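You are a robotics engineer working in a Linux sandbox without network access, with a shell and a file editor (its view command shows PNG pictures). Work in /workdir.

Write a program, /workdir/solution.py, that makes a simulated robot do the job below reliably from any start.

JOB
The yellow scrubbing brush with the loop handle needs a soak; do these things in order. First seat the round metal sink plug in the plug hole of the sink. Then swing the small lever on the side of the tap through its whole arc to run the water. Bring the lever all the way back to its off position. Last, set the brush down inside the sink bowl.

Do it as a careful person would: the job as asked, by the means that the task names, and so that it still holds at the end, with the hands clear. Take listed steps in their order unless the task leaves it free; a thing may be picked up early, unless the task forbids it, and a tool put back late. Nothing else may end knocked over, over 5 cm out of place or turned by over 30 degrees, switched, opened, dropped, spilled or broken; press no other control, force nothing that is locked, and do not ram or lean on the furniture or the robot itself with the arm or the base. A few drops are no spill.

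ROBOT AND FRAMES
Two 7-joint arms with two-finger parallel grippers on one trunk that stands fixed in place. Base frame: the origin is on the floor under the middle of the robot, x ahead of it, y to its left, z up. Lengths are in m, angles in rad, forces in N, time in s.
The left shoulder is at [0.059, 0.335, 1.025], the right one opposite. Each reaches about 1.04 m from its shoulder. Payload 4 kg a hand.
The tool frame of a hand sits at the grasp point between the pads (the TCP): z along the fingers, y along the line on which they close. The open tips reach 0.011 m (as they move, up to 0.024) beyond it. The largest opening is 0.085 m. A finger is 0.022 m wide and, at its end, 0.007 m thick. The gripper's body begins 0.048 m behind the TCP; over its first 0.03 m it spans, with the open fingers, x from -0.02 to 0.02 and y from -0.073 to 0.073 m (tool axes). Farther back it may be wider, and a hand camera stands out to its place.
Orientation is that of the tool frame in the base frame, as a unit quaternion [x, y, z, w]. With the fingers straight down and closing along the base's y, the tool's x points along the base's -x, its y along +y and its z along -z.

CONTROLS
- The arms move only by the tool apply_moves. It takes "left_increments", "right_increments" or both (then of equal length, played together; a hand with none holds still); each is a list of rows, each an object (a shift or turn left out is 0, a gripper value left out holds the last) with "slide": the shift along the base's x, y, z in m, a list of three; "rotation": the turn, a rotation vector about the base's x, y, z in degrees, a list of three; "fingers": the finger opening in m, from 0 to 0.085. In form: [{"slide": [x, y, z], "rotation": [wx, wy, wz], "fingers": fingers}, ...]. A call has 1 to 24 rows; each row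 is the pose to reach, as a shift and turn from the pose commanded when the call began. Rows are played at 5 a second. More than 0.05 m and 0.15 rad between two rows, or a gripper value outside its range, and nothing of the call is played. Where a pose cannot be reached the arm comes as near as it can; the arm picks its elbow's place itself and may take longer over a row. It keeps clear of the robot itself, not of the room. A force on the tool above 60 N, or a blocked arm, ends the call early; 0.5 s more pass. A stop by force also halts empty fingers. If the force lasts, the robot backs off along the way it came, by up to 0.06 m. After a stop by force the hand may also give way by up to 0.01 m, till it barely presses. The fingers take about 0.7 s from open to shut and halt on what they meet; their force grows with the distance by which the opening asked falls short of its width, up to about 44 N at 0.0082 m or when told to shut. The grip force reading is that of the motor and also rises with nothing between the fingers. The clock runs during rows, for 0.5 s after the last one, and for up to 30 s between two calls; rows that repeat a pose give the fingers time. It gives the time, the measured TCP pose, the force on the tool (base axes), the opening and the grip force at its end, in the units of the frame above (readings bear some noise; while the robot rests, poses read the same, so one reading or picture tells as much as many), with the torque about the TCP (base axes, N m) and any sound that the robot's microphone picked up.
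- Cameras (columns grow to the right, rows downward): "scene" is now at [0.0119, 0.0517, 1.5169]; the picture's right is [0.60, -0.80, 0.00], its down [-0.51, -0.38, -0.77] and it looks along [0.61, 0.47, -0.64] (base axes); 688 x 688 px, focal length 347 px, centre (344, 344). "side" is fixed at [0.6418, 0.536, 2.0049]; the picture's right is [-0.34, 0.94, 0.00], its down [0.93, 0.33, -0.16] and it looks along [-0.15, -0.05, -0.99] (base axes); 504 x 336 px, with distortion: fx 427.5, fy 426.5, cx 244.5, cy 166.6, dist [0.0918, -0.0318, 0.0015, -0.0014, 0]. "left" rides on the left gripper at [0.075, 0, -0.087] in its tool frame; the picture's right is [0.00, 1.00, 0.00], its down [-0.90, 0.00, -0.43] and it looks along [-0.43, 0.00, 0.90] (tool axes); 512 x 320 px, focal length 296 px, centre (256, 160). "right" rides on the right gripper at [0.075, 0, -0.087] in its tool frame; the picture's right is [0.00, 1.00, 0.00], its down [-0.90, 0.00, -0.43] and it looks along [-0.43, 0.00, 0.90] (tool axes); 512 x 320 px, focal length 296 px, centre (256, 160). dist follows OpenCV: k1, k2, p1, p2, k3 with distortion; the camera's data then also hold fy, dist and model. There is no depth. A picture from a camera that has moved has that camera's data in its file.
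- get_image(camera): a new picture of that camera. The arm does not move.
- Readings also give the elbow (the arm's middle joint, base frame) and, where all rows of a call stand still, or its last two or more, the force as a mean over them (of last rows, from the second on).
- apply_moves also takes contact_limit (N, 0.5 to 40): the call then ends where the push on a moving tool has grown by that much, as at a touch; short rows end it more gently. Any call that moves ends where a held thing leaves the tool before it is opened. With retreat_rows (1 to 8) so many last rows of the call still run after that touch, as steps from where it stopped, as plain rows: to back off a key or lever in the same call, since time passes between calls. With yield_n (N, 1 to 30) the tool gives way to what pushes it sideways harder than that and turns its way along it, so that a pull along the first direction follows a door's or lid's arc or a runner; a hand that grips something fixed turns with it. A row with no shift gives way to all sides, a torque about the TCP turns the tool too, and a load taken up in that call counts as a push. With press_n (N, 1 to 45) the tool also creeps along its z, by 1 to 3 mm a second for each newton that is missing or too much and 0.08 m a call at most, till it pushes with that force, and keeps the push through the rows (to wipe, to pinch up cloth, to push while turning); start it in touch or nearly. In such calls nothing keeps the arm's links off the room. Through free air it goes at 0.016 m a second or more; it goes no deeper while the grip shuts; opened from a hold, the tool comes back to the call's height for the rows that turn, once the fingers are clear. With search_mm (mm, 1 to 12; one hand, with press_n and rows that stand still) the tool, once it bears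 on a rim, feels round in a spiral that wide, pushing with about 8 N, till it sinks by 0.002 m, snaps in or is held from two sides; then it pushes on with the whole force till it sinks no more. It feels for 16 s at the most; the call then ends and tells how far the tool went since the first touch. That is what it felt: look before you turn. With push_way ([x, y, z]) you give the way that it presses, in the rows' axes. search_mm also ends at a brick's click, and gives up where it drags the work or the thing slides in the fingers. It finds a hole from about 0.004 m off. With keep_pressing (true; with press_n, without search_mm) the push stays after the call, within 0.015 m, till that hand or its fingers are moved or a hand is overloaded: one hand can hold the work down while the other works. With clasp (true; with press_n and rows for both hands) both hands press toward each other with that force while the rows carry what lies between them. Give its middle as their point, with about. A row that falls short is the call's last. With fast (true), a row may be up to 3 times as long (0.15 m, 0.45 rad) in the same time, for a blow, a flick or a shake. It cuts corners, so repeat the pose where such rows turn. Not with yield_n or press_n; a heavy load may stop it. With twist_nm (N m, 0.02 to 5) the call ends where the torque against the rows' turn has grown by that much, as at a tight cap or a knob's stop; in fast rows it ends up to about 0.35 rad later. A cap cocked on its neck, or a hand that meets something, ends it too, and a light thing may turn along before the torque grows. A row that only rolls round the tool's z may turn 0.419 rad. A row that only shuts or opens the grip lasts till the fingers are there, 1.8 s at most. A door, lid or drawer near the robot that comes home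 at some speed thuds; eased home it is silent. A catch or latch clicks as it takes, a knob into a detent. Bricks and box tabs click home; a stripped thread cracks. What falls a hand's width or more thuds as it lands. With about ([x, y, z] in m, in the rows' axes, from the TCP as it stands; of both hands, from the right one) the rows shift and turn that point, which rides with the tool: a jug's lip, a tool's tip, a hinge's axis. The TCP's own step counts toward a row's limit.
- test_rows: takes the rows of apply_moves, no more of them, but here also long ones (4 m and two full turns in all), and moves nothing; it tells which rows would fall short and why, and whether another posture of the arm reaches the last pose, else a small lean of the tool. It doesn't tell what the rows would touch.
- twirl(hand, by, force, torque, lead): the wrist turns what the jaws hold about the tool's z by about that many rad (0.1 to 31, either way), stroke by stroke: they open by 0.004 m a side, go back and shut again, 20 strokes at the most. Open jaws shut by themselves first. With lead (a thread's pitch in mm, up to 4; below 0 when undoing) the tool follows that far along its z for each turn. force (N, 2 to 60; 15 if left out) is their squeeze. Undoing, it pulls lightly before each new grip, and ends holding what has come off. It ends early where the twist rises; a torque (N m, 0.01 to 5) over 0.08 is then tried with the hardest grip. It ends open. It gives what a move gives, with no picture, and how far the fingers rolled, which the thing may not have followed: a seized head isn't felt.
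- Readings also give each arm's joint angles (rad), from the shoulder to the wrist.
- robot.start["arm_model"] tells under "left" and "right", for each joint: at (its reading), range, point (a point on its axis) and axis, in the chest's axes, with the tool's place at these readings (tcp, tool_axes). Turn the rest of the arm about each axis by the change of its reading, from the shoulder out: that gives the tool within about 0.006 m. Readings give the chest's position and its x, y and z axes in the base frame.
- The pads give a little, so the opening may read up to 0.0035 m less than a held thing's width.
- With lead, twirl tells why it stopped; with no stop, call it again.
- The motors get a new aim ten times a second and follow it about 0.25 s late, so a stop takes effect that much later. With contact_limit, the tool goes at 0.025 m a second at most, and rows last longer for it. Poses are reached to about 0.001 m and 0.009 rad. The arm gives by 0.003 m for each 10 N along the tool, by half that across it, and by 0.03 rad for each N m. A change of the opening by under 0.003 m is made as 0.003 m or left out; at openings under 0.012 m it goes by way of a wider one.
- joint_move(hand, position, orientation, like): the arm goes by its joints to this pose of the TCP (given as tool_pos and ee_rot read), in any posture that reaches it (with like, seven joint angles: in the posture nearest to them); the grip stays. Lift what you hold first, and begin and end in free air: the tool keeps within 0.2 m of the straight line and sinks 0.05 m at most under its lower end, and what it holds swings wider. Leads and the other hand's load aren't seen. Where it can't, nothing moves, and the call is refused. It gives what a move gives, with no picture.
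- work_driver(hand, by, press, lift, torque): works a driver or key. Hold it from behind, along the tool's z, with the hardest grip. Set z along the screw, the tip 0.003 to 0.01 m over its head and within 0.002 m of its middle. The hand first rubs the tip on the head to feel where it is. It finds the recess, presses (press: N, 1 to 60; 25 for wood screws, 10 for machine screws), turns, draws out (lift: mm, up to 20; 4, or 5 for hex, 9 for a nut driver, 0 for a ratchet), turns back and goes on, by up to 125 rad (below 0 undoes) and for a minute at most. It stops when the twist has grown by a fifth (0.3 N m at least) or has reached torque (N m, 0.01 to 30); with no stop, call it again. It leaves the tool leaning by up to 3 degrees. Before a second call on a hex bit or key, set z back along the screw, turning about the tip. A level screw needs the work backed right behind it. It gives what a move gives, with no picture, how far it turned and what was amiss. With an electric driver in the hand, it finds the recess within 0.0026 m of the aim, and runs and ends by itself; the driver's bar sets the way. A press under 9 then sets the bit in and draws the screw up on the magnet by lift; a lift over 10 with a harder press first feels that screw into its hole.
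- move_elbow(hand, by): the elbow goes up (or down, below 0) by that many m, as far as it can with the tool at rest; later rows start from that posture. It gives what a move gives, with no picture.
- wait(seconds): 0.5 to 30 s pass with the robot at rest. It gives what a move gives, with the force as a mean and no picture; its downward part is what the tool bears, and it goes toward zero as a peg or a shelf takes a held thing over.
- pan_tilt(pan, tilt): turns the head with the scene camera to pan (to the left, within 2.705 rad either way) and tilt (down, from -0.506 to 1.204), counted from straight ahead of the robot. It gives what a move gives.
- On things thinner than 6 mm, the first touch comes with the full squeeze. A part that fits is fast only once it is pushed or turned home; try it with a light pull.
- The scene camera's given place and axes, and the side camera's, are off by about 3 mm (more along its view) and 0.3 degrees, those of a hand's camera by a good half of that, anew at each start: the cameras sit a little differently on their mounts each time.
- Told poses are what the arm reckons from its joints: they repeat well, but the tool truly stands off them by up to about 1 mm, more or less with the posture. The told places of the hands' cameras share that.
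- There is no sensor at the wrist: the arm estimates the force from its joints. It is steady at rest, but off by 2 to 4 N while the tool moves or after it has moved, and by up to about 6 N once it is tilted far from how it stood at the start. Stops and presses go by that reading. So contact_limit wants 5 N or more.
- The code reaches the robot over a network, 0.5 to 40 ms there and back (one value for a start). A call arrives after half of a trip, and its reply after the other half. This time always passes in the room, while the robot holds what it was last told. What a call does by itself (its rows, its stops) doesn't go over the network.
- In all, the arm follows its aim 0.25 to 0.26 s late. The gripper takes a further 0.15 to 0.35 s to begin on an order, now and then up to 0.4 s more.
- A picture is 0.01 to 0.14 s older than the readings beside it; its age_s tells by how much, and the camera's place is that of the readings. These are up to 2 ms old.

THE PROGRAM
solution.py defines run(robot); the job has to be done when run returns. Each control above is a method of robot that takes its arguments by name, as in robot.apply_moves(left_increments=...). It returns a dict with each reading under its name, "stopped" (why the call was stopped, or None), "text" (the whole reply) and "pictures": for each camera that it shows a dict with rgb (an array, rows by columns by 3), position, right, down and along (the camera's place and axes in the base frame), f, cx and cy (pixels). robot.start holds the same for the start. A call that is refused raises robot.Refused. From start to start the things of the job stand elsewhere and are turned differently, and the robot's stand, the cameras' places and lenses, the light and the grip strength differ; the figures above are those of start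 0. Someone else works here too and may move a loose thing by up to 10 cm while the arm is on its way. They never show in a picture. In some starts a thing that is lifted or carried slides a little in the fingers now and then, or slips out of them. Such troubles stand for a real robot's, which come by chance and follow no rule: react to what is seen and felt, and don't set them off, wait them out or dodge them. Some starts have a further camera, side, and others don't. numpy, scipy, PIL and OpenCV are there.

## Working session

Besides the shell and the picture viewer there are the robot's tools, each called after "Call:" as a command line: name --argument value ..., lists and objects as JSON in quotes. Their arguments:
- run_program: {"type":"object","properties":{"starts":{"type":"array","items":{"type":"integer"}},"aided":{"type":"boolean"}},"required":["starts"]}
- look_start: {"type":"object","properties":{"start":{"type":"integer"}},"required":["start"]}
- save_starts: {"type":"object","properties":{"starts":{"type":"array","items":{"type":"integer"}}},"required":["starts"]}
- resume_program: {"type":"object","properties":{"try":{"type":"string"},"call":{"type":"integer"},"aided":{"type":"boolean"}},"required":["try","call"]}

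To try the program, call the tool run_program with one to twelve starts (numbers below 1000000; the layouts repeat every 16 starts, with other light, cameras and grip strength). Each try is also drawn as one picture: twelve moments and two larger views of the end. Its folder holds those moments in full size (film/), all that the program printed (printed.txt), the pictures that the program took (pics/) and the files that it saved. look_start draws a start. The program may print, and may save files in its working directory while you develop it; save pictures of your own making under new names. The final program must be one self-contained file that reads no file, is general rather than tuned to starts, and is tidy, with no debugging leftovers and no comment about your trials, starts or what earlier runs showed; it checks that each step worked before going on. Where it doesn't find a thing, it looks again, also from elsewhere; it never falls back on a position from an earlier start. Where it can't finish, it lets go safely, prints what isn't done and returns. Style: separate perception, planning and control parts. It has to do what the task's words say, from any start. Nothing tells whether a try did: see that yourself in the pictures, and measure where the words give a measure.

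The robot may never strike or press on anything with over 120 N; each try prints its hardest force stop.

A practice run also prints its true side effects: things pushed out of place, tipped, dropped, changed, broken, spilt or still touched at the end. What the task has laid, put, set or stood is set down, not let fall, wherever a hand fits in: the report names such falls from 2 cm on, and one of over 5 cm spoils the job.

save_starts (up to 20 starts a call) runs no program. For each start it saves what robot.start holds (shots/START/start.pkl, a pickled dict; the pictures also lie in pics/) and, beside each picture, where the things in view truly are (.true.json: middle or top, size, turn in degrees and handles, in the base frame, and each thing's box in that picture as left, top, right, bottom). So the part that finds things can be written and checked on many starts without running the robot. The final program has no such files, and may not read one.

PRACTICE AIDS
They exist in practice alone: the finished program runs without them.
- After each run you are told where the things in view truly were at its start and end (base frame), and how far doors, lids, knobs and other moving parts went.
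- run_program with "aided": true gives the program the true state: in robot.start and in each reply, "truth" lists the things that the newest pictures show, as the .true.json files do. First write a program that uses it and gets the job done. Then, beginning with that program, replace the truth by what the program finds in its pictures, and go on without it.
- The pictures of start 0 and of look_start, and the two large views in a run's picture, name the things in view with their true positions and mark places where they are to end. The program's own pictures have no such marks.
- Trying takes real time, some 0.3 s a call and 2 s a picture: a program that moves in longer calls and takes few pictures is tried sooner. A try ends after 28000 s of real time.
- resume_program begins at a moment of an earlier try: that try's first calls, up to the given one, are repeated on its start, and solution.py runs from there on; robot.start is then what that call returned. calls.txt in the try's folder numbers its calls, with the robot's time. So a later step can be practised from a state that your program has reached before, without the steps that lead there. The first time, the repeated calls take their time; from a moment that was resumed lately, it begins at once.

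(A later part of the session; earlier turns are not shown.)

View /workdir/tmp/scene0.png

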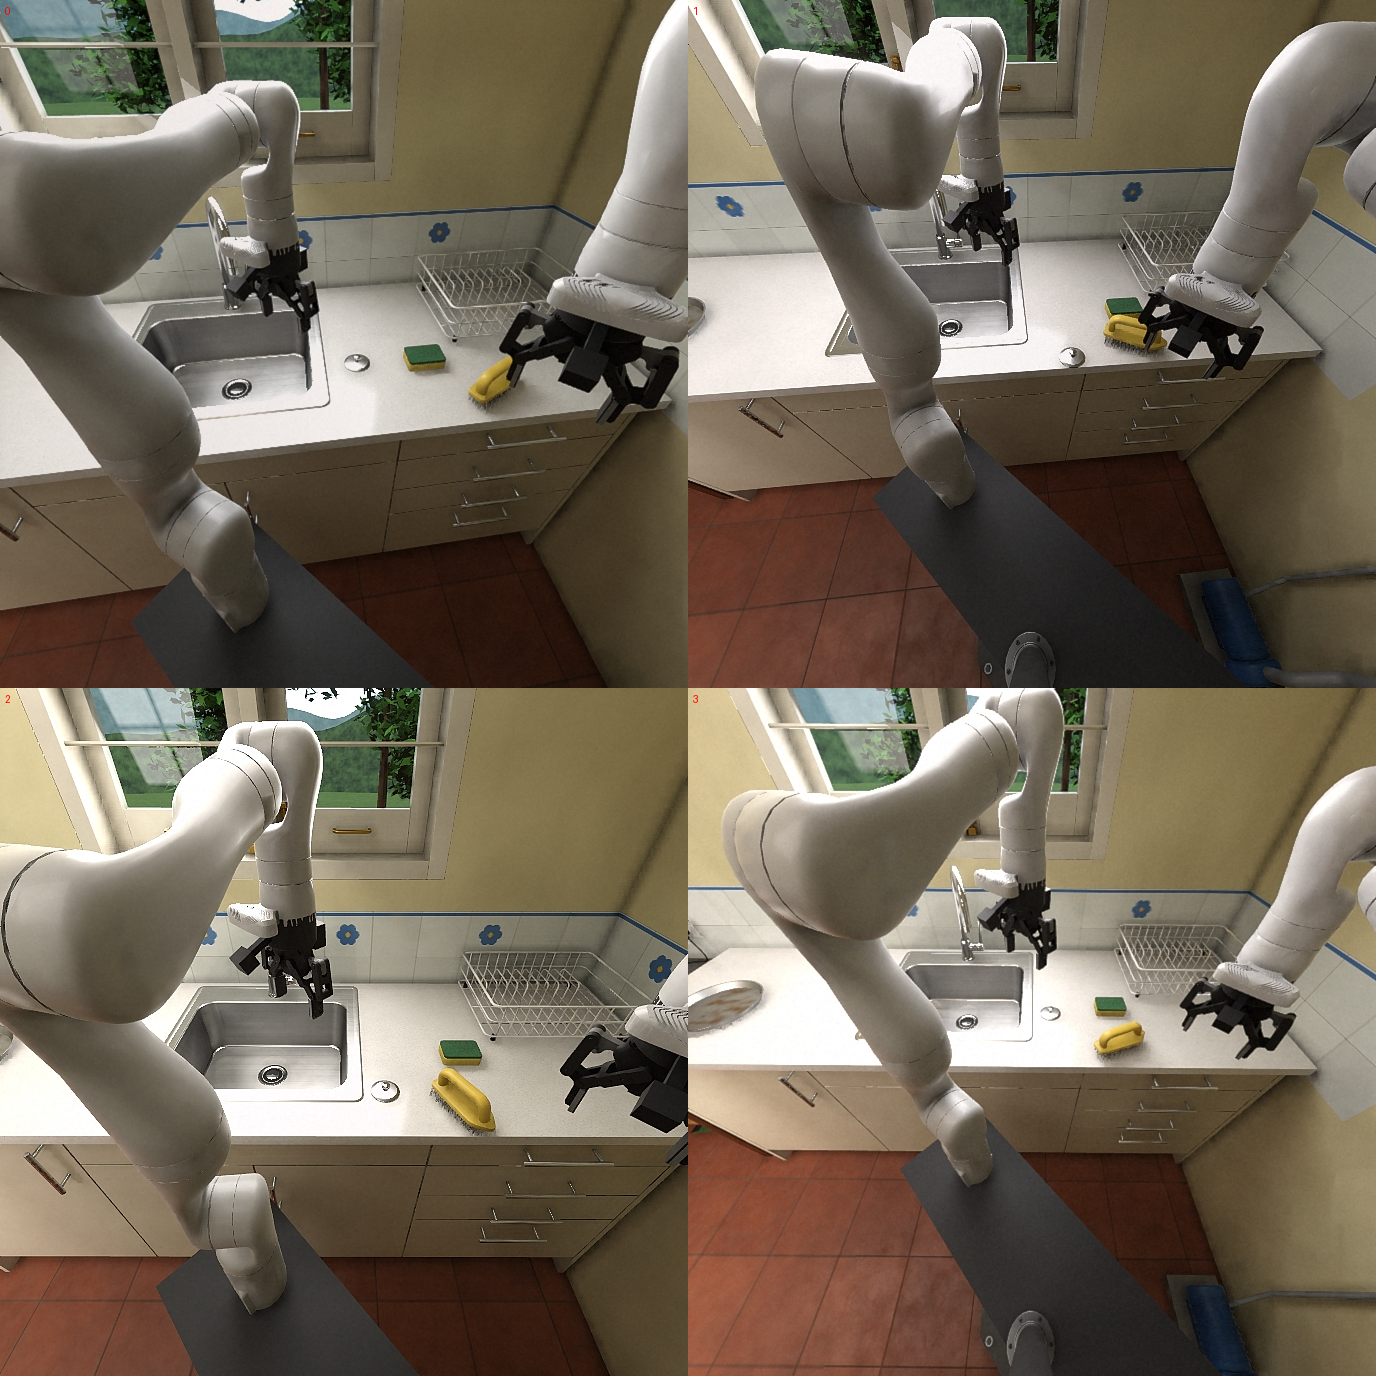

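View /workdir/tmp/scene1.png

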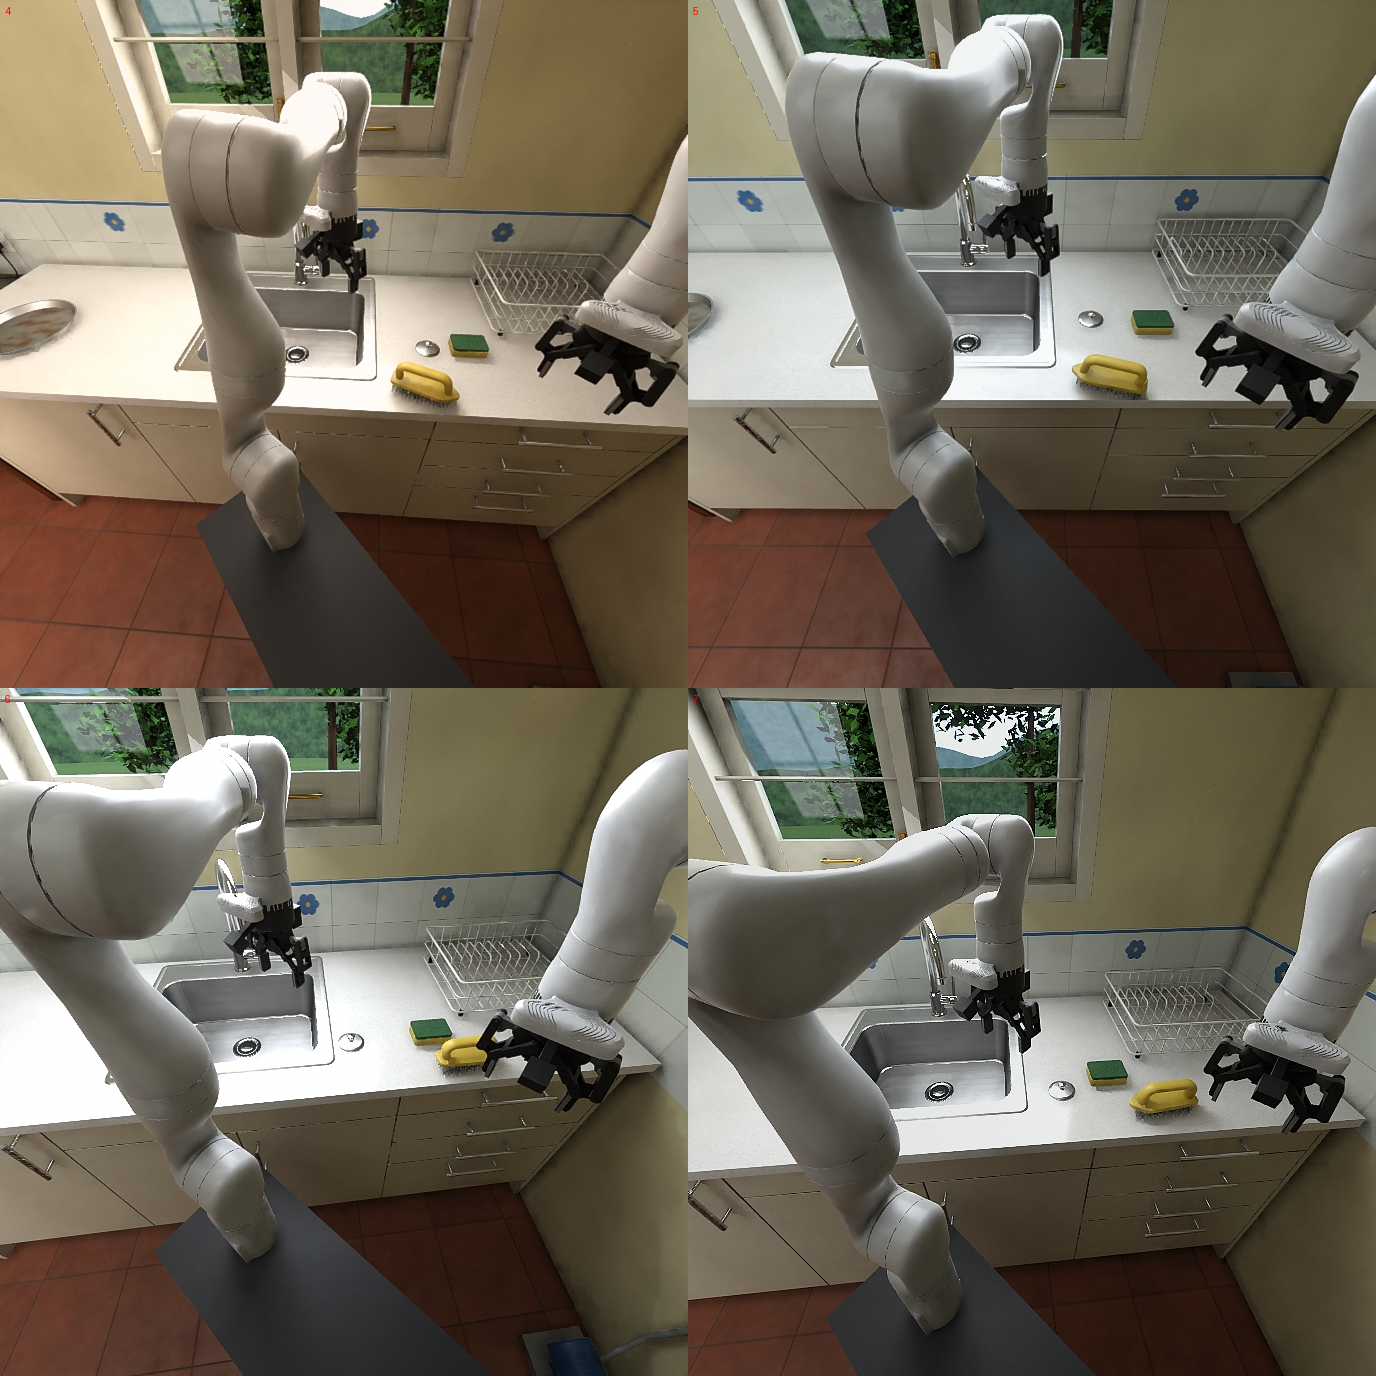

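View /workdir/tmp/scene2.png

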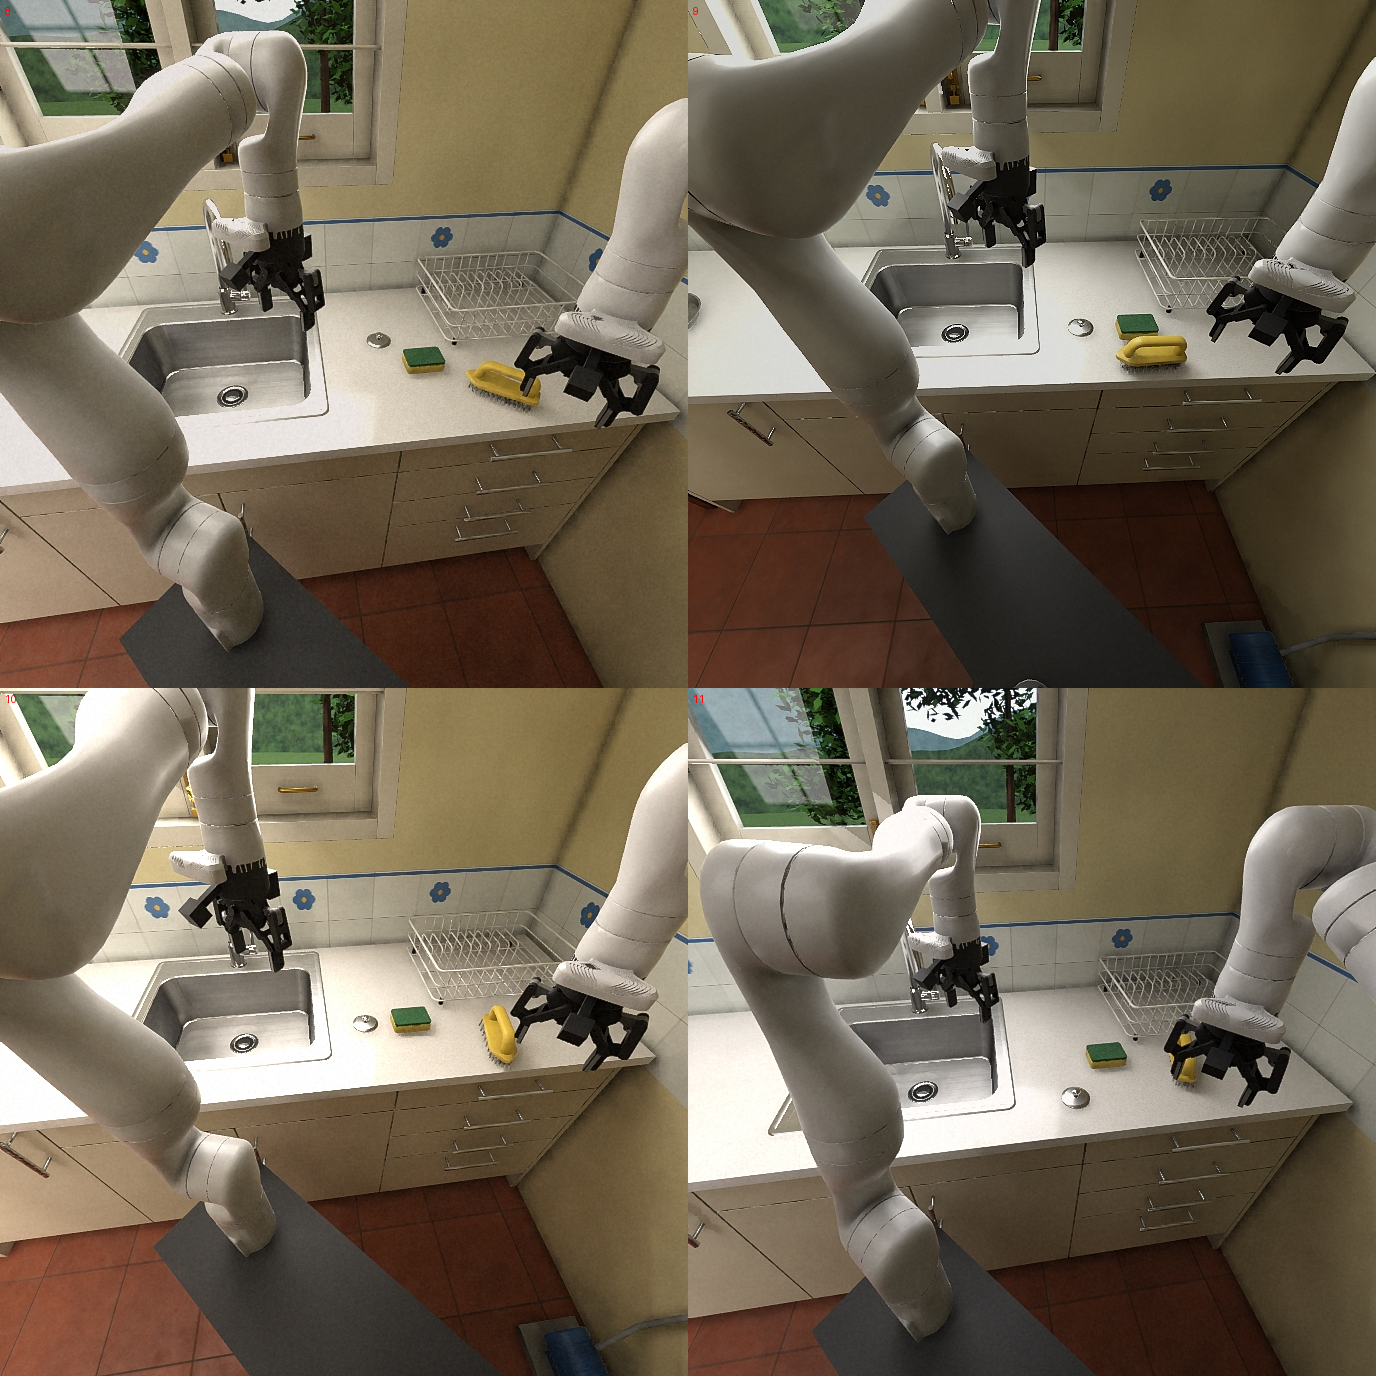

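View /workdir/tmp/scene3.png

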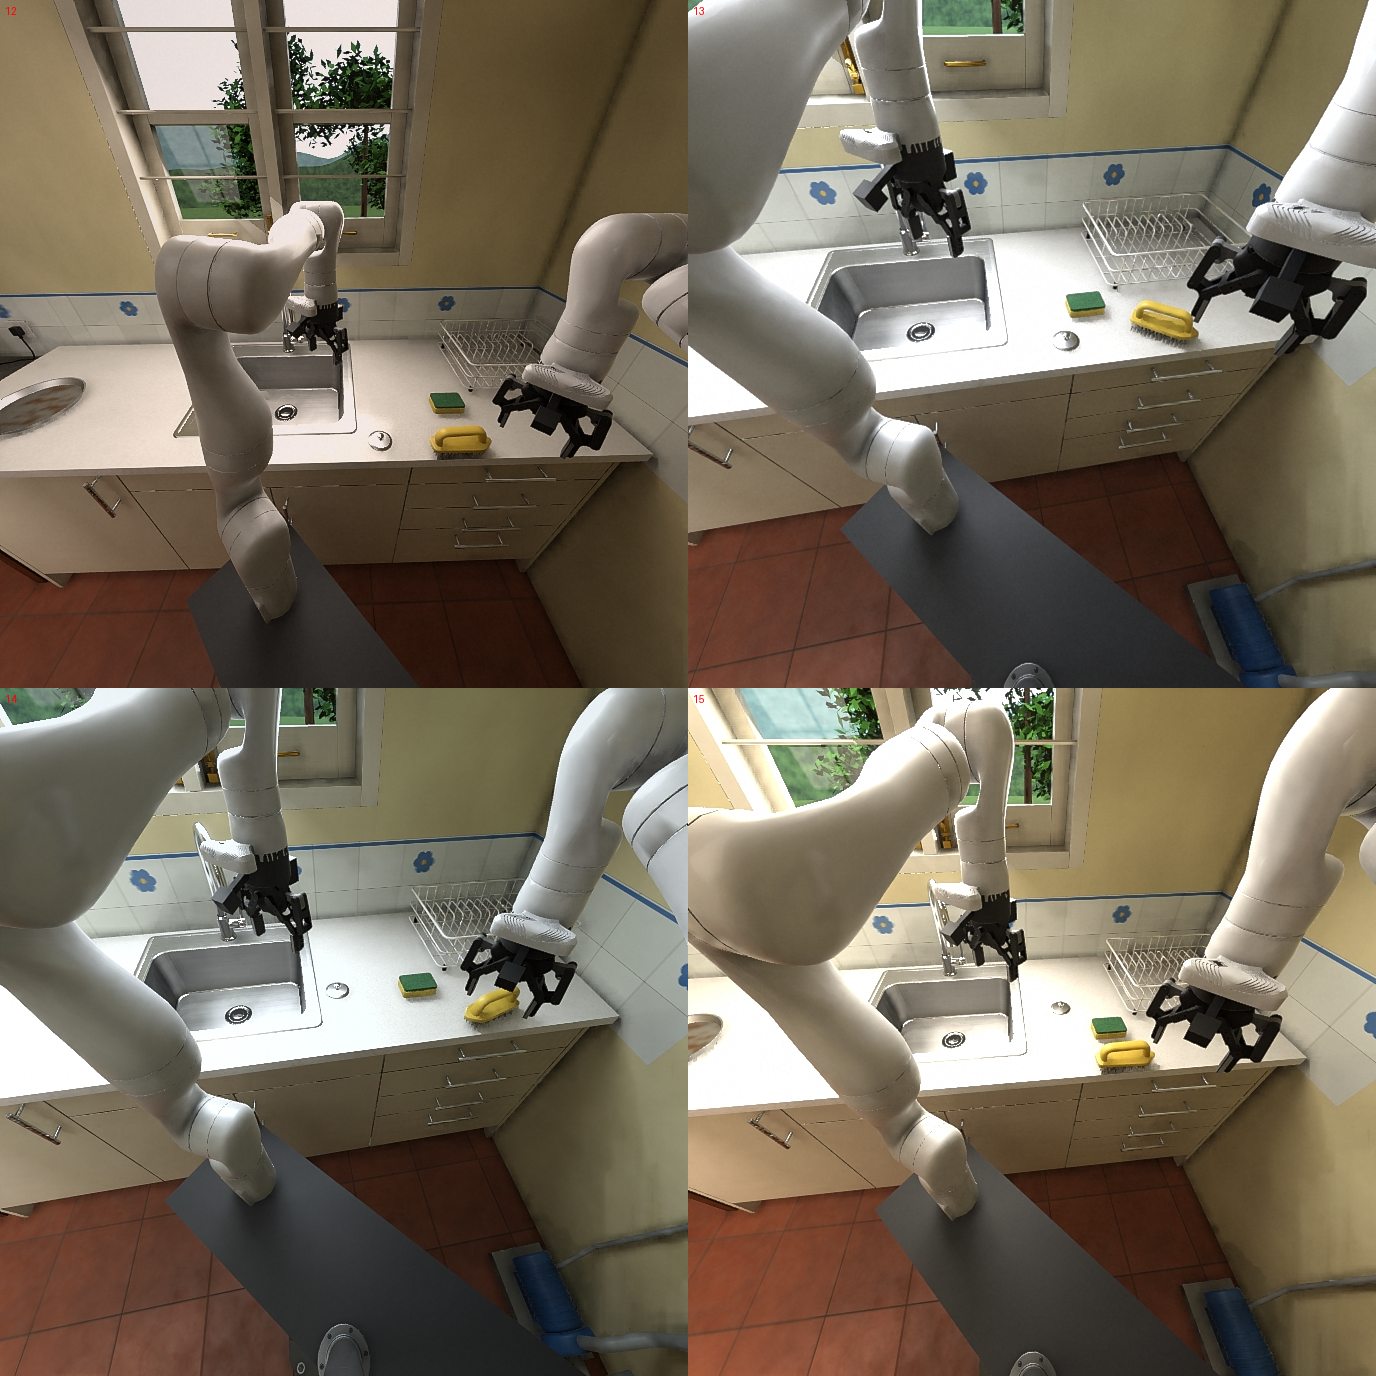

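```bash
cd /workdir; cat > tmp/summ.py <<'E'
import pickle,json,glob,sys
for s in sys.argv[1:]:
    st=pickle.load(open(f'shots/{s}/start.pkl','rb'))
    T={}
    for f in sorted(glob.glob(f'shots/{s}/pics/*.true.json')):
        for t in json.load(open(f))['things']: T[t['name']]=t
    print('==',s,'L',st['left_tool_pos'],'R',st['right_tool_pos'],'pt',st['head pan, tilt'],'cams',list(st['pictures']),'f',st['pictures']['scene']['f'], 'chest',st['chest position'])
    for n,t in sorted(T.items()):
        print('   ',n,{k:v for k,v in t.items() if k not in('name','box','corners','moves','tilt')})
E
python3 tmp/summ.py 0 1 2 3 4 5 6 7 8 9 10 11 12 13 14 15
```

```text
== 0 L [0.3589, 0.4541, 1.1573] R [0.3753, 0.0245, 1.2236] pt [0.649, 0.689] cams ['scene', 'right', 'left', 'side'] f 347.1 chest [0.0, -0.0001, 1.0249]
    kitchen sink plug hole {'top': [0.398, 0.766, 0.74], 'size': [0.024, 0.024], 'yaw': -45.0}
    plug {'centre': [0.561, 0.433, 0.923], 'size': [0.068, 0.068, 0.027], 'yaw': -93.0, 'foot_top_z': [0.91, 0.937], 'handles': [[0.561, 0.433, 0.932]]}
    scrubbing brush {'centre': [0.68, 0.12, 0.952], 'size': [0.163, 0.063, 0.084], 'yaw': -15.0, 'foot_top_z': [0.91, 0.994], 'handles': [[0.671, 0.122, 0.985]]}
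    sink bowl inside {'top': [0.377, 0.745, 0.74], 'size': [0.436, 0.346], 'yaw': -45.0}
    sponge {'centre': [0.669, 0.298, 0.926], 'top_z': 0.942}
    tap lever {'centre': [0.585, 0.869, 0.982], 'handles': [[0.589, 0.865, 1.048]], 'axis': [0.71, -0.71, 0.0], 'pivot': [0.576, 0.878, 0.962], 'now': -0.0, 'shut_open': [0.0, 40.0]}
    tap spout {'centre': [0.51, 0.84, 1.182], 'handles': [[0.463, 0.739, 1.146]], 'axis': [0.0, 0.0, 1.0], 'pivot': [0.543, 0.911, 1.002], 'now': 20.0, 'shut_open': [0.0, 60.0]}
== 1 L [0.3935, 0.4883, 1.1577] R [0.3714, 0.0602, 1.1577] pt [0.695, 0.841] cams ['scene', 'right', 'left', 'side'] f 293.6 chest [-0.0001, 0.0001, 1.0247]
    kitchen sink plug hole {'top': [0.398, 0.766, 0.74], 'size': [0.024, 0.024], 'yaw': -45.0}
    plug {'centre': [0.444, 0.277, 0.923], 'size': [0.068, 0.068, 0.027], 'yaw': 31.0, 'foot_top_z': [0.91, 0.937], 'handles': [[0.444, 0.277, 0.932]]}
    scrubbing brush {'centre': [0.589, 0.181, 0.952], 'size': [0.163, 0.063, 0.084], 'yaw': -70.0, 'foot_top_z': [0.91, 0.994], 'handles': [[0.586, 0.189, 0.985]]}
    sink bowl inside {'top': [0.377, 0.745, 0.74], 'size': [0.436, 0.346], 'yaw': -45.0}
    sponge {'centre': [0.683, 0.262, 0.926], 'top_z': 0.942}
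    tap lever {'centre': [0.585, 0.869, 0.982], 'handles': [[0.589, 0.865, 1.048]], 'axis': [0.71, -0.71, 0.0], 'pivot': [0.576, 0.878, 0.962], 'now': -0.0, 'shut_open': [0.0, 40.0]}
    tap spout {'centre': [0.51, 0.84, 1.182], 'handles': [[0.463, 0.739, 1.146]], 'axis': [0.0, 0.0, 1.0], 'pivot': [0.543, 0.911, 1.002], 'now': 20.0, 'shut_open': [0.0, 60.0]}
== 2 L [0.2962, 0.456, 1.2106] R [0.3758, 0.0108, 1.2207] pt [0.782, 0.663] cams ['scene', 'right', 'left', 'side'] f 349.3 chest [0.0001, -0.0001, 1.0246]
    kitchen sink plug hole {'top': [0.398, 0.766, 0.74], 'size': [0.024, 0.024], 'yaw': -45.0}
    plug {'centre': [0.467, 0.382, 0.923], 'size': [0.068, 0.068, 0.027], 'yaw': -5.0, 'foot_top_z': [0.91, 0.937], 'handles': [[0.467, 0.382, 0.932]]}
    scrubbing brush {'centre': [0.54, 0.227, 0.952], 'size': [0.163, 0.063, 0.084], 'yaw': -104.0, 'foot_top_z': [0.91, 0.994], 'handles': [[0.542, 0.236, 0.985]]}
    sink bowl inside {'top': [0.377, 0.745, 0.74], 'size': [0.436, 0.346], 'yaw': -45.0}
    tap lever {'centre': [0.585, 0.869, 0.982], 'handles': [[0.589, 0.865, 1.048]], 'axis': [0.71, -0.71, 0.0], 'pivot': [0.576, 0.878, 0.962], 'now': -0.0, 'shut_open': [0.0, 40.0]}
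    tap spout {'centre': [0.51, 0.84, 1.182], 'handles': [[0.463, 0.739, 1.146]], 'axis': [0.0, 0.0, 1.0], 'pivot': [0.543, 0.911, 1.002], 'now': 20.0, 'shut_open': [0.0, 60.0]}
== 3 L [0.3411, 0.4234, 1.2148] R [0.4564, 0.0576, 1.1575] pt [0.789, 0.815] cams ['scene', 'right', 'left', 'side'] f 269.0 chest [0.0001, -0.0001, 1.025]
    kitchen sink plug hole {'top': [0.363, 0.801, 0.74], 'size': [0.024, 0.024], 'yaw': -45.0}
    plug {'centre': [0.501, 0.477, 0.923], 'size': [0.068, 0.068, 0.027], 'yaw': -120.0, 'foot_top_z': [0.91, 0.937], 'handles': [[0.501, 0.477, 0.932]]}
    scrubbing brush {'centre': [0.54, 0.242, 0.952], 'size': [0.163, 0.063, 0.084], 'yaw': -21.0, 'foot_top_z': [0.91, 0.994], 'handles': [[0.531, 0.245, 0.985]]}
    sink bowl inside {'top': [0.342, 0.78, 0.74], 'size': [0.436, 0.346], 'yaw': -45.0}
    sponge {'centre': [0.653, 0.354, 0.926], 'top_z': 0.942}
    tap lever {'centre': [0.55, 0.904, 0.982], 'handles': [[0.554, 0.9, 1.048]], 'axis': [0.71, -0.71, 0.0], 'pivot': [0.54, 0.914, 0.962], 'now': -0.0, 'shut_open': [0.0, 40.0]}
== 4 L [0.3892, 0.5197, 1.1574] R [0.4564, 0.0551, 1.1575] pt [0.859, 0.742] cams ['scene', 'right', 'left', 'side'] f 313.3 chest [-0.0, 0.0001, 1.0249]
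    kitchen sink plug hole {'top': [0.398, 0.766, 0.74], 'size': [0.024, 0.024], 'yaw': -45.0}
    plug {'centre': [0.601, 0.385, 0.923], 'size': [0.068, 0.068, 0.027], 'yaw': -14.0, 'foot_top_z': [0.91, 0.937], 'handles': [[0.601, 0.385, 0.932]]}
    scrubbing brush {'centre': [0.464, 0.294, 0.952], 'size': [0.163, 0.063, 0.084], 'yaw': -66.0, 'foot_top_z': [0.91, 0.994], 'handles': [[0.46, 0.303, 0.985]]}
    sink bowl inside {'top': [0.377, 0.745, 0.74], 'size': [0.436, 0.346], 'yaw': -45.0}
    sponge {'centre': [0.681, 0.31, 0.926], 'top_z': 0.942}
    tap lever {'centre': [0.585, 0.869, 0.982], 'handles': [[0.589, 0.865, 1.048]], 'axis': [0.71, -0.71, 0.0], 'pivot': [0.576, 0.878, 0.962], 'now': -0.0, 'shut_open': [0.0, 40.0]}
    tap spout {'centre': [0.51, 0.84, 1.182], 'handles': [[0.463, 0.739, 1.146]], 'axis': [0.0, 0.0, 1.0], 'pivot': [0.543, 0.911, 1.002], 'now': 20.0, 'shut_open': [0.0, 60.0]}
== 5 L [0.4044, 0.4868, 1.1576] R [0.3727, 0.0569, 1.1582] pt [0.792, 0.782] cams ['scene', 'right', 'left', 'side'] f 339.1 chest [-0.0, -0.0002, 1.0248]
    kitchen sink plug hole {'top': [0.398, 0.766, 0.74], 'size': [0.024, 0.024], 'yaw': -45.0}
    plug {'centre': [0.602, 0.448, 0.923], 'size': [0.068, 0.068, 0.027], 'yaw': -87.0, 'foot_top_z': [0.91, 0.937], 'handles': [[0.602, 0.448, 0.932]]}
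    scrubbing brush {'centre': [0.45, 0.283, 0.952], 'size': [0.163, 0.063, 0.084], 'yaw': 117.0, 'foot_top_z': [0.91, 0.994], 'handles': [[0.454, 0.274, 0.985]]}
    sink bowl inside {'top': [0.377, 0.745, 0.74], 'size': [0.436, 0.346], 'yaw': -45.0}
    sponge {'centre': [0.689, 0.319, 0.926], 'top_z': 0.942}
    tap lever {'centre': [0.585, 0.869, 0.982], 'handles': [[0.589, 0.865, 1.048]], 'axis': [0.71, -0.71, 0.0], 'pivot': [0.576, 0.878, 0.962], 'now': -0.0, 'shut_open': [0.0, 40.0]}
    tap spout {'centre': [0.51, 0.84, 1.182], 'handles': [[0.463, 0.739, 1.146]], 'axis': [0.0, 0.0, 1.0], 'pivot': [0.543, 0.911, 1.002], 'now': 20.0, 'shut_open': [0.0, 60.0]}
== 6 L [0.3623, 0.4878, 1.1572] R [0.3754, 0.0312, 1.1568] pt [0.668, 0.761] cams ['scene', 'right', 'left', 'side'] f 330.3 chest [0.0, 0.0, 1.0249]
    kitchen sink plug hole {'top': [0.398, 0.766, 0.74], 'size': [0.024, 0.024], 'yaw': -45.0}
    plug {'centre': [0.489, 0.41, 0.923], 'size': [0.068, 0.068, 0.027], 'yaw': 124.0, 'foot_top_z': [0.91, 0.937], 'handles': [[0.489, 0.41, 0.932]]}
    scrubbing brush {'centre': [0.608, 0.148, 0.952], 'size': [0.163, 0.063, 0.084], 'yaw': -42.0, 'foot_top_z': [0.91, 0.994], 'handles': [[0.601, 0.154, 0.985]]}
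    sink bowl inside {'top': [0.377, 0.745, 0.74], 'size': [0.436, 0.346], 'yaw': -45.0}
    sponge {'centre': [0.635, 0.264, 0.926], 'top_z': 0.942}
    tap lever {'centre': [0.585, 0.869, 0.982], 'handles': [[0.589, 0.865, 1.048]], 'axis': [0.71, -0.71, 0.0], 'pivot': [0.576, 0.878, 0.962], 'now': -0.0, 'shut_open': [0.0, 40.0]}
    tap spout {'centre': [0.51, 0.84, 1.182], 'handles': [[0.463, 0.739, 1.146]], 'axis': [0.0, 0.0, 1.0], 'pivot': [0.543, 0.911, 1.002], 'now': 20.0, 'shut_open': [0.0, 60.0]}
== 7 L [0.359, 0.4086, 1.158] R [0.4596, 0.0187, 1.1576] pt [0.691, 0.63] cams ['scene', 'right', 'left', 'side'] f 330.6 chest [-0.0001, 0.0001, 1.0247]
    kitchen sink plug hole {'top': [0.398, 0.766, 0.74], 'size': [0.024, 0.024], 'yaw': -45.0}
    plug {'centre': [0.515, 0.375, 0.923], 'size': [0.068, 0.068, 0.027], 'yaw': 21.0, 'foot_top_z': [0.91, 0.937], 'handles': [[0.515, 0.375, 0.932]]}
    scrubbing brush {'centre': [0.618, 0.161, 0.952], 'size': [0.163, 0.063, 0.084], 'yaw': 139.0, 'foot_top_z': [0.91, 0.994], 'handles': [[0.625, 0.155, 0.985]]}
    sink bowl inside {'top': [0.377, 0.745, 0.74], 'size': [0.436, 0.346], 'yaw': -45.0}
    sponge {'centre': [0.63, 0.315, 0.926], 'top_z': 0.942}
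    tap lever {'centre': [0.585, 0.869, 0.982], 'handles': [[0.589, 0.865, 1.048]], 'axis': [0.71, -0.71, 0.0], 'pivot': [0.576, 0.878, 0.962], 'now': -0.0, 'shut_open': [0.0, 40.0]}
== 8 L [0.3402, 0.4235, 1.2024] R [0.459, 0.0195, 1.1575] pt [0.66, 0.665] cams ['scene', 'right', 'left', 'side'] f 357.5 chest [-0.0001, -0.0, 1.0249]
    kitchen sink plug hole {'top': [0.398, 0.766, 0.74], 'size': [0.024, 0.024], 'yaw': -45.0}
    plug {'centre': [0.699, 0.457, 0.923], 'size': [0.068, 0.068, 0.027], 'yaw': 80.0, 'foot_top_z': [0.91, 0.937], 'handles': [[0.699, 0.457, 0.932]]}
    scrubbing brush {'centre': [0.698, 0.123, 0.952], 'size': [0.163, 0.063, 0.084], 'yaw': 95.0, 'foot_top_z': [0.91, 0.994], 'handles': [[0.698, 0.113, 0.985]]}
    sink bowl inside {'top': [0.377, 0.745, 0.74], 'size': [0.436, 0.346], 'yaw': -45.0}
    sponge {'centre': [0.684, 0.313, 0.926], 'top_z': 0.942}
    tap lever {'centre': [0.585, 0.869, 0.982], 'handles': [[0.589, 0.865, 1.048]], 'axis': [0.71, -0.71, 0.0], 'pivot': [0.576, 0.878, 0.962], 'now': -0.0, 'shut_open': [0.0, 40.0]}
== 9 L [0.3445, 0.4197, 1.2166] R [0.4578, 0.0364, 1.1576] pt [0.747, 0.815] cams ['scene', 'right', 'left', 'side'] f 324.2 chest [0.0002, 0.0, 1.0249]
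    kitchen sink plug hole {'top': [0.398, 0.766, 0.74], 'size': [0.024, 0.024], 'yaw': -45.0}
    plug {'centre': [0.55, 0.379, 0.923], 'size': [0.068, 0.068, 0.027], 'yaw': -8.0, 'foot_top_z': [0.91, 0.937], 'handles': [[0.55, 0.379, 0.932]]}
    scrubbing brush {'centre': [0.562, 0.189, 0.952], 'size': [0.163, 0.063, 0.084], 'yaw': 135.0, 'foot_top_z': [0.91, 0.994], 'handles': [[0.568, 0.183, 0.985]]}
    sink bowl inside {'top': [0.377, 0.745, 0.74], 'size': [0.436, 0.346], 'yaw': -45.0}
    sponge {'centre': [0.637, 0.267, 0.926], 'top_z': 0.942}
    tap lever {'centre': [0.585, 0.869, 0.982], 'handles': [[0.589, 0.865, 1.048]], 'axis': [0.71, -0.71, 0.0], 'pivot': [0.576, 0.878, 0.962], 'now': -0.0, 'shut_open': [0.0, 40.0]}
== 10 L [0.2979, 0.4539, 1.2287] R [0.4606, 0.0087, 1.158] pt [0.658, 0.766] cams ['scene', 'right', 'left', 'side'] f 330.4 chest [-0.0, 0.0001, 1.0247]
    kitchen sink plug hole {'top': [0.398, 0.766, 0.74], 'size': [0.024, 0.024], 'yaw': -45.0}
    plug {'centre': [0.56, 0.406, 0.923], 'size': [0.068, 0.068, 0.027], 'yaw': -111.0, 'foot_top_z': [0.91, 0.937], 'handles': [[0.56, 0.406, 0.932]]}
    scrubbing brush {'centre': [0.694, 0.102, 0.952], 'size': [0.163, 0.063, 0.084], 'yaw': -147.0, 'foot_top_z': [0.91, 0.994], 'handles': [[0.702, 0.107, 0.985]]}
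    sink bowl inside {'top': [0.377, 0.745, 0.74], 'size': [0.436, 0.346], 'yaw': -45.0}
    sponge {'centre': [0.632, 0.313, 0.926], 'top_z': 0.942}
    tap lever {'centre': [0.585, 0.869, 0.982], 'handles': [[0.589, 0.865, 1.048]], 'axis': [0.71, -0.71, 0.0], 'pivot': [0.576, 0.878, 0.962], 'now': -0.0, 'shut_open': [0.0, 40.0]}
    tap spout {'centre': [0.51, 0.84, 1.182], 'handles': [[0.463, 0.739, 1.146]], 'axis': [0.0, 0.0, 1.0], 'pivot': [0.543, 0.911, 1.002], 'now': 20.0, 'shut_open': [0.0, 60.0]}
== 11 L [0.388, 0.4936, 1.1575] R [0.4563, 0.0583, 1.1578] pt [0.648, 0.644] cams ['scene', 'right', 'left', 'side'] f 343.4 chest [0.0001, 0.0, 1.0248]
    kitchen sink plug hole {'top': [0.398, 0.766, 0.74], 'size': [0.024, 0.024], 'yaw': -45.0}
    plug {'centre': [0.518, 0.305, 0.923], 'size': [0.068, 0.068, 0.027], 'yaw': -11.0, 'foot_top_z': [0.91, 0.937], 'handles': [[0.518, 0.305, 0.932]]}
    scrubbing brush {'centre': [0.774, 0.144, 0.952], 'size': [0.163, 0.063, 0.084], 'yaw': 23.0, 'foot_top_z': [0.91, 0.994], 'handles': [[0.765, 0.14, 0.985]]}
    sink bowl inside {'top': [0.377, 0.745, 0.74], 'size': [0.436, 0.346], 'yaw': -45.0}
    sponge {'centre': [0.684, 0.313, 0.926], 'top_z': 0.942}
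    tap lever {'centre': [0.585, 0.869, 0.982], 'handles': [[0.589, 0.865, 1.048]], 'axis': [0.71, -0.71, 0.0], 'pivot': [0.576, 0.878, 0.962], 'now': -0.0, 'shut_open': [0.0, 40.0]}
    tap spout {'centre': [0.51, 0.84, 1.182], 'handles': [[0.463, 0.739, 1.146]], 'axis': [0.0, 0.0, 1.0], 'pivot': [0.543, 0.911, 1.002], 'now': 20.0, 'shut_open': [0.0, 60.0]}
== 12 L [0.3851, 0.4948, 1.1578] R [0.4577, 0.0414, 1.1574] pt [0.757, 0.548] cams ['scene', 'right', 'left', 'side'] f 263.4 chest [-0.0, 0.0003, 1.0249]
    kitchen sink plug hole {'top': [0.398, 0.766, 0.74], 'size': [0.024, 0.024], 'yaw': -45.0}
    plug {'centre': [0.433, 0.332, 0.923], 'size': [0.068, 0.068, 0.027], 'yaw': -117.0, 'foot_top_z': [0.91, 0.937], 'handles': [[0.433, 0.332, 0.932]]}
    scrubbing brush {'centre': [0.557, 0.16, 0.952], 'size': [0.163, 0.063, 0.084], 'yaw': -42.0, 'foot_top_z': [0.91, 0.994], 'handles': [[0.55, 0.166, 0.985]]}
    sink bowl inside {'top': [0.377, 0.745, 0.74], 'size': [0.436, 0.346], 'yaw': -45.0}
    sponge {'centre': [0.685, 0.26, 0.926], 'top_z': 0.942}
    tap lever {'centre': [0.585, 0.869, 0.982], 'handles': [[0.589, 0.865, 1.048]], 'axis': [0.71, -0.71, 0.0], 'pivot': [0.576, 0.878, 0.962], 'now': -0.0, 'shut_open': [0.0, 40.0]}
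    tap spout {'centre': [0.51, 0.84, 1.182], 'handles': [[0.463, 0.739, 1.146]], 'axis': [0.0, 0.0, 1.0], 'pivot': [0.543, 0.911, 1.002], 'now': 20.0, 'shut_open': [0.0, 60.0]}
== 13 L [0.3069, 0.4483, 1.2256] R [0.3764, 0.0009, 1.2306] pt [0.628, 0.841] cams ['scene', 'right', 'left', 'side'] f 324.1 chest [0.0001, -0.0001, 1.0247]
    kitchen sink plug hole {'top': [0.398, 0.766, 0.74], 'size': [0.024, 0.024], 'yaw': -45.0}
    plug {'centre': [0.501, 0.29, 0.923], 'size': [0.068, 0.068, 0.027], 'yaw': 11.0, 'foot_top_z': [0.91, 0.937], 'handles': [[0.501, 0.29, 0.932]]}
    scrubbing brush {'centre': [0.666, 0.11, 0.952], 'size': [0.163, 0.063, 0.084], 'yaw': -80.0, 'foot_top_z': [0.91, 0.994], 'handles': [[0.665, 0.119, 0.985]]}
    sink bowl inside {'top': [0.377, 0.745, 0.74], 'size': [0.436, 0.346], 'yaw': -45.0}
    tap lever {'centre': [0.585, 0.869, 0.982], 'handles': [[0.589, 0.865, 1.048]], 'axis': [0.71, -0.71, 0.0], 'pivot': [0.576, 0.878, 0.962], 'now': -0.0, 'shut_open': [0.0, 40.0]}
    tap spout {'centre': [0.51, 0.84, 1.182], 'handles': [[0.463, 0.739, 1.146]], 'axis': [0.0, 0.0, 1.0], 'pivot': [0.543, 0.911, 1.002], 'now': 20.0, 'shut_open': [0.0, 60.0]}
== 14 L [0.3365, 0.4269, 1.1964] R [0.4563, 0.0539, 1.1572] pt [0.618, 0.855] cams ['scene', 'right', 'left', 'side'] f 311.1 chest [0.0, -0.0002, 1.0248]
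    kitchen sink plug hole {'top': [0.398, 0.766, 0.74], 'size': [0.024, 0.024], 'yaw': -45.0}
    plug {'centre': [0.54, 0.448, 0.923], 'size': [0.068, 0.068, 0.027], 'yaw': -103.0, 'foot_top_z': [0.91, 0.937], 'handles': [[0.54, 0.448, 0.932]]}
    scrubbing brush {'centre': [0.69, 0.068, 0.952], 'size': [0.163, 0.063, 0.084], 'yaw': 150.0, 'foot_top_z': [0.91, 0.994], 'handles': [[0.698, 0.063, 0.985]]}
    sink bowl inside {'top': [0.377, 0.745, 0.74], 'size': [0.436, 0.346], 'yaw': -45.0}
    sponge {'centre': [0.677, 0.268, 0.926], 'top_z': 0.942}
    tap lever {'centre': [0.585, 0.869, 0.982], 'handles': [[0.589, 0.865, 1.048]], 'axis': [0.71, -0.71, 0.0], 'pivot': [0.576, 0.878, 0.962], 'now': -0.0, 'shut_open': [0.0, 40.0]}
    tap spout {'centre': [0.51, 0.84, 1.182], 'handles': [[0.463, 0.739, 1.146]], 'axis': [0.0, 0.0, 1.0], 'pivot': [0.543, 0.911, 1.002], 'now': 20.0, 'shut_open': [0.0, 60.0]}
== 15 L [0.3426, 0.4214, 1.2157] R [0.3729, 0.0497, 1.2044] pt [0.689, 0.768] cams ['scene', 'right', 'left', 'side'] f 277.6 chest [-0.0001, 0.0, 1.0248]
    kitchen sink plug hole {'top': [0.398, 0.766, 0.74], 'size': [0.024, 0.024], 'yaw': -45.0}
    plug {'centre': [0.638, 0.444, 0.923], 'size': [0.068, 0.068, 0.027], 'yaw': 144.0, 'foot_top_z': [0.91, 0.937], 'handles': [[0.638, 0.444, 0.932]]}
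    scrubbing brush {'centre': [0.548, 0.17, 0.952], 'size': [0.163, 0.063, 0.084], 'yaw': -44.0, 'foot_top_z': [0.91, 0.994], 'handles': [[0.542, 0.176, 0.985]]}
    sink bowl inside {'top': [0.377, 0.745, 0.74], 'size': [0.436, 0.346], 'yaw': -45.0}
    sponge {'centre': [0.637, 0.267, 0.926], 'top_z': 0.942}
    tap lever {'centre': [0.585, 0.869, 0.982], 'handles': [[0.589, 0.865, 1.048]], 'axis': [0.71, -0.71, 0.0], 'pivot': [0.576, 0.878, 0.962], 'now': -0.0, 'shut_open': [0.0, 40.0]}
```

```bash
cd /workdir
cat > solution.py <<'E'
import numpy as np, pickle, json
from scipy.spatial.transform import Rotation as Rot
from PIL import Image
U=np.array([.7071,-.7071,0]);V=np.array([.7071,.7071,0]);Z=np.array([0,0,1.])
def unit(v): return np.asarray(v,float)/np.linalg.norm(v)
def frame(z,xh):
    z=unit(z); x=unit(np.asarray(xh,float)-z*np.dot(xh,z)); return np.column_stack([x,np.cross(z,x),z])
class B:
    def __init__(s,r): s.r=r; s.last=r.start; s.n=0
    def pose(s,h): return np.array(s.last[h+'_tool_pos']),Rot.from_quat(s.last[h+'_ee_rot']).as_matrix()
    def go(s,h,p,R,f=None,**kw):
        p0,R0=s.pose(h); d=np.array(p)-p0; w=Rot.from_matrix(R@R0.T).as_rotvec()
        n=int(max(1,np.ceil(np.linalg.norm(d)/.045),np.ceil(np.linalg.norm(w)/.14)))
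        if n>24:
            s.go(h,p0+d/2,Rot.from_rotvec(w/2).as_matrix()@R0); return s.go(h,p,R,f,**kw)
        rows=[dict(slide=list(d*(i+1)/n),rotation=list(np.degrees(w)*(i+1)/n)) for i in range(n)]
        if f is not None: rows[0]['fingers']=f
        s.last=s.r.apply_moves(**{h+'_increments':rows},**kw)
        p1,R1=s.pose(h)
        print(h,'err',np.round(p1-p,4),round(Rot.from_matrix(R@R1.T).magnitude(),3),s.last['stopped'],list(s.last.get('pictures',{})),s.last[h+'_joint angles'],s.last[h+'_elbow'])
    def snap(s,name,cam='left'):
        r=s.r.get_image(camera=cam); p=r['pictures'][cam]
        pickle.dump(dict(p),open(f'{name}.pkl','wb')); Image.fromarray(p['rgb']).save(f'v_{name}.png'); return r
def look(b,name,cam,target,xh):
    a=unit(np.array(target)-cam)
    C=frame(a,xh); th=np.arcsin(.43)
    z=C[:,2]*np.cos(th)+C[:,0]*np.sin(th); x=C[:,0]*np.cos(th)-C[:,2]*np.sin(th)
    R=frame(z,x); b.go('left',cam-R@np.array([.075,0,-.087]),R); b.snap(name)
def run(robot):
    b=B(robot)
    T={t['name']:t for t in robot.start['truth']}
    print([m for m in dir(robot) if not m.startswith('_')])
    p,R=b.pose('right'); b.go('right',[.35,-.3,1.2],R)
    print(b.last['text']); print(list(b.last))
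    hole=np.array(T['kitchen sink plug hole']['top']); pl=np.array(T['plug']['centre']); br=np.array(T['scrubbing brush']['centre'])
    base=hole+.205*V; base[2]=.91
    look(b,'plug0',pl-.12*V+.25*Z,pl,-V)
    look(b,'plug1',pl-.05*V+.135*Z,pl,-V)
    look(b,'plug2',pl-.17*V+.11*Z,pl,-V)
    look(b,'brush0',br-.15*unit([1,0,0])+.2*Z,br,[-1,0,0])
    look(b,'brush1',br-.2*unit([1,0,0])+.2*Z+[0,.1,0],br,[-1,.3,0])
    look(b,'sink0',hole-.25*V+.45*Z,hole,-V)
    print(b.snap('scene0','scene')['text'])
    look(b,'sink1',hole-.15*V+.25*Z,hole,-V)
    look(b,'sink2',hole-.06*V+.15*Z,hole,-V)
    look(b,'sink3',hole-.15*V+.28*Z,base+.05*Z,-Z)
    look(b,'tap0',base-.25*V+.2*U+.14*Z,base+.1*Z,-Z)
    b.snap('scene1','scene')
    look(b,'tap1',base-.13*V+.2*U+.16*Z,base+.08*Z+.04*U,-Z)
    b.snap('side','side')
    look(b,'tap2',base-.3*V+.3*U+.25*Z,base+.15*Z,-Z)
    look(b,'tap3',base-.35*V+.2*U+.3*Z,base+.05*Z-.1*V,-Z)
E
```

```text
(no output)
```

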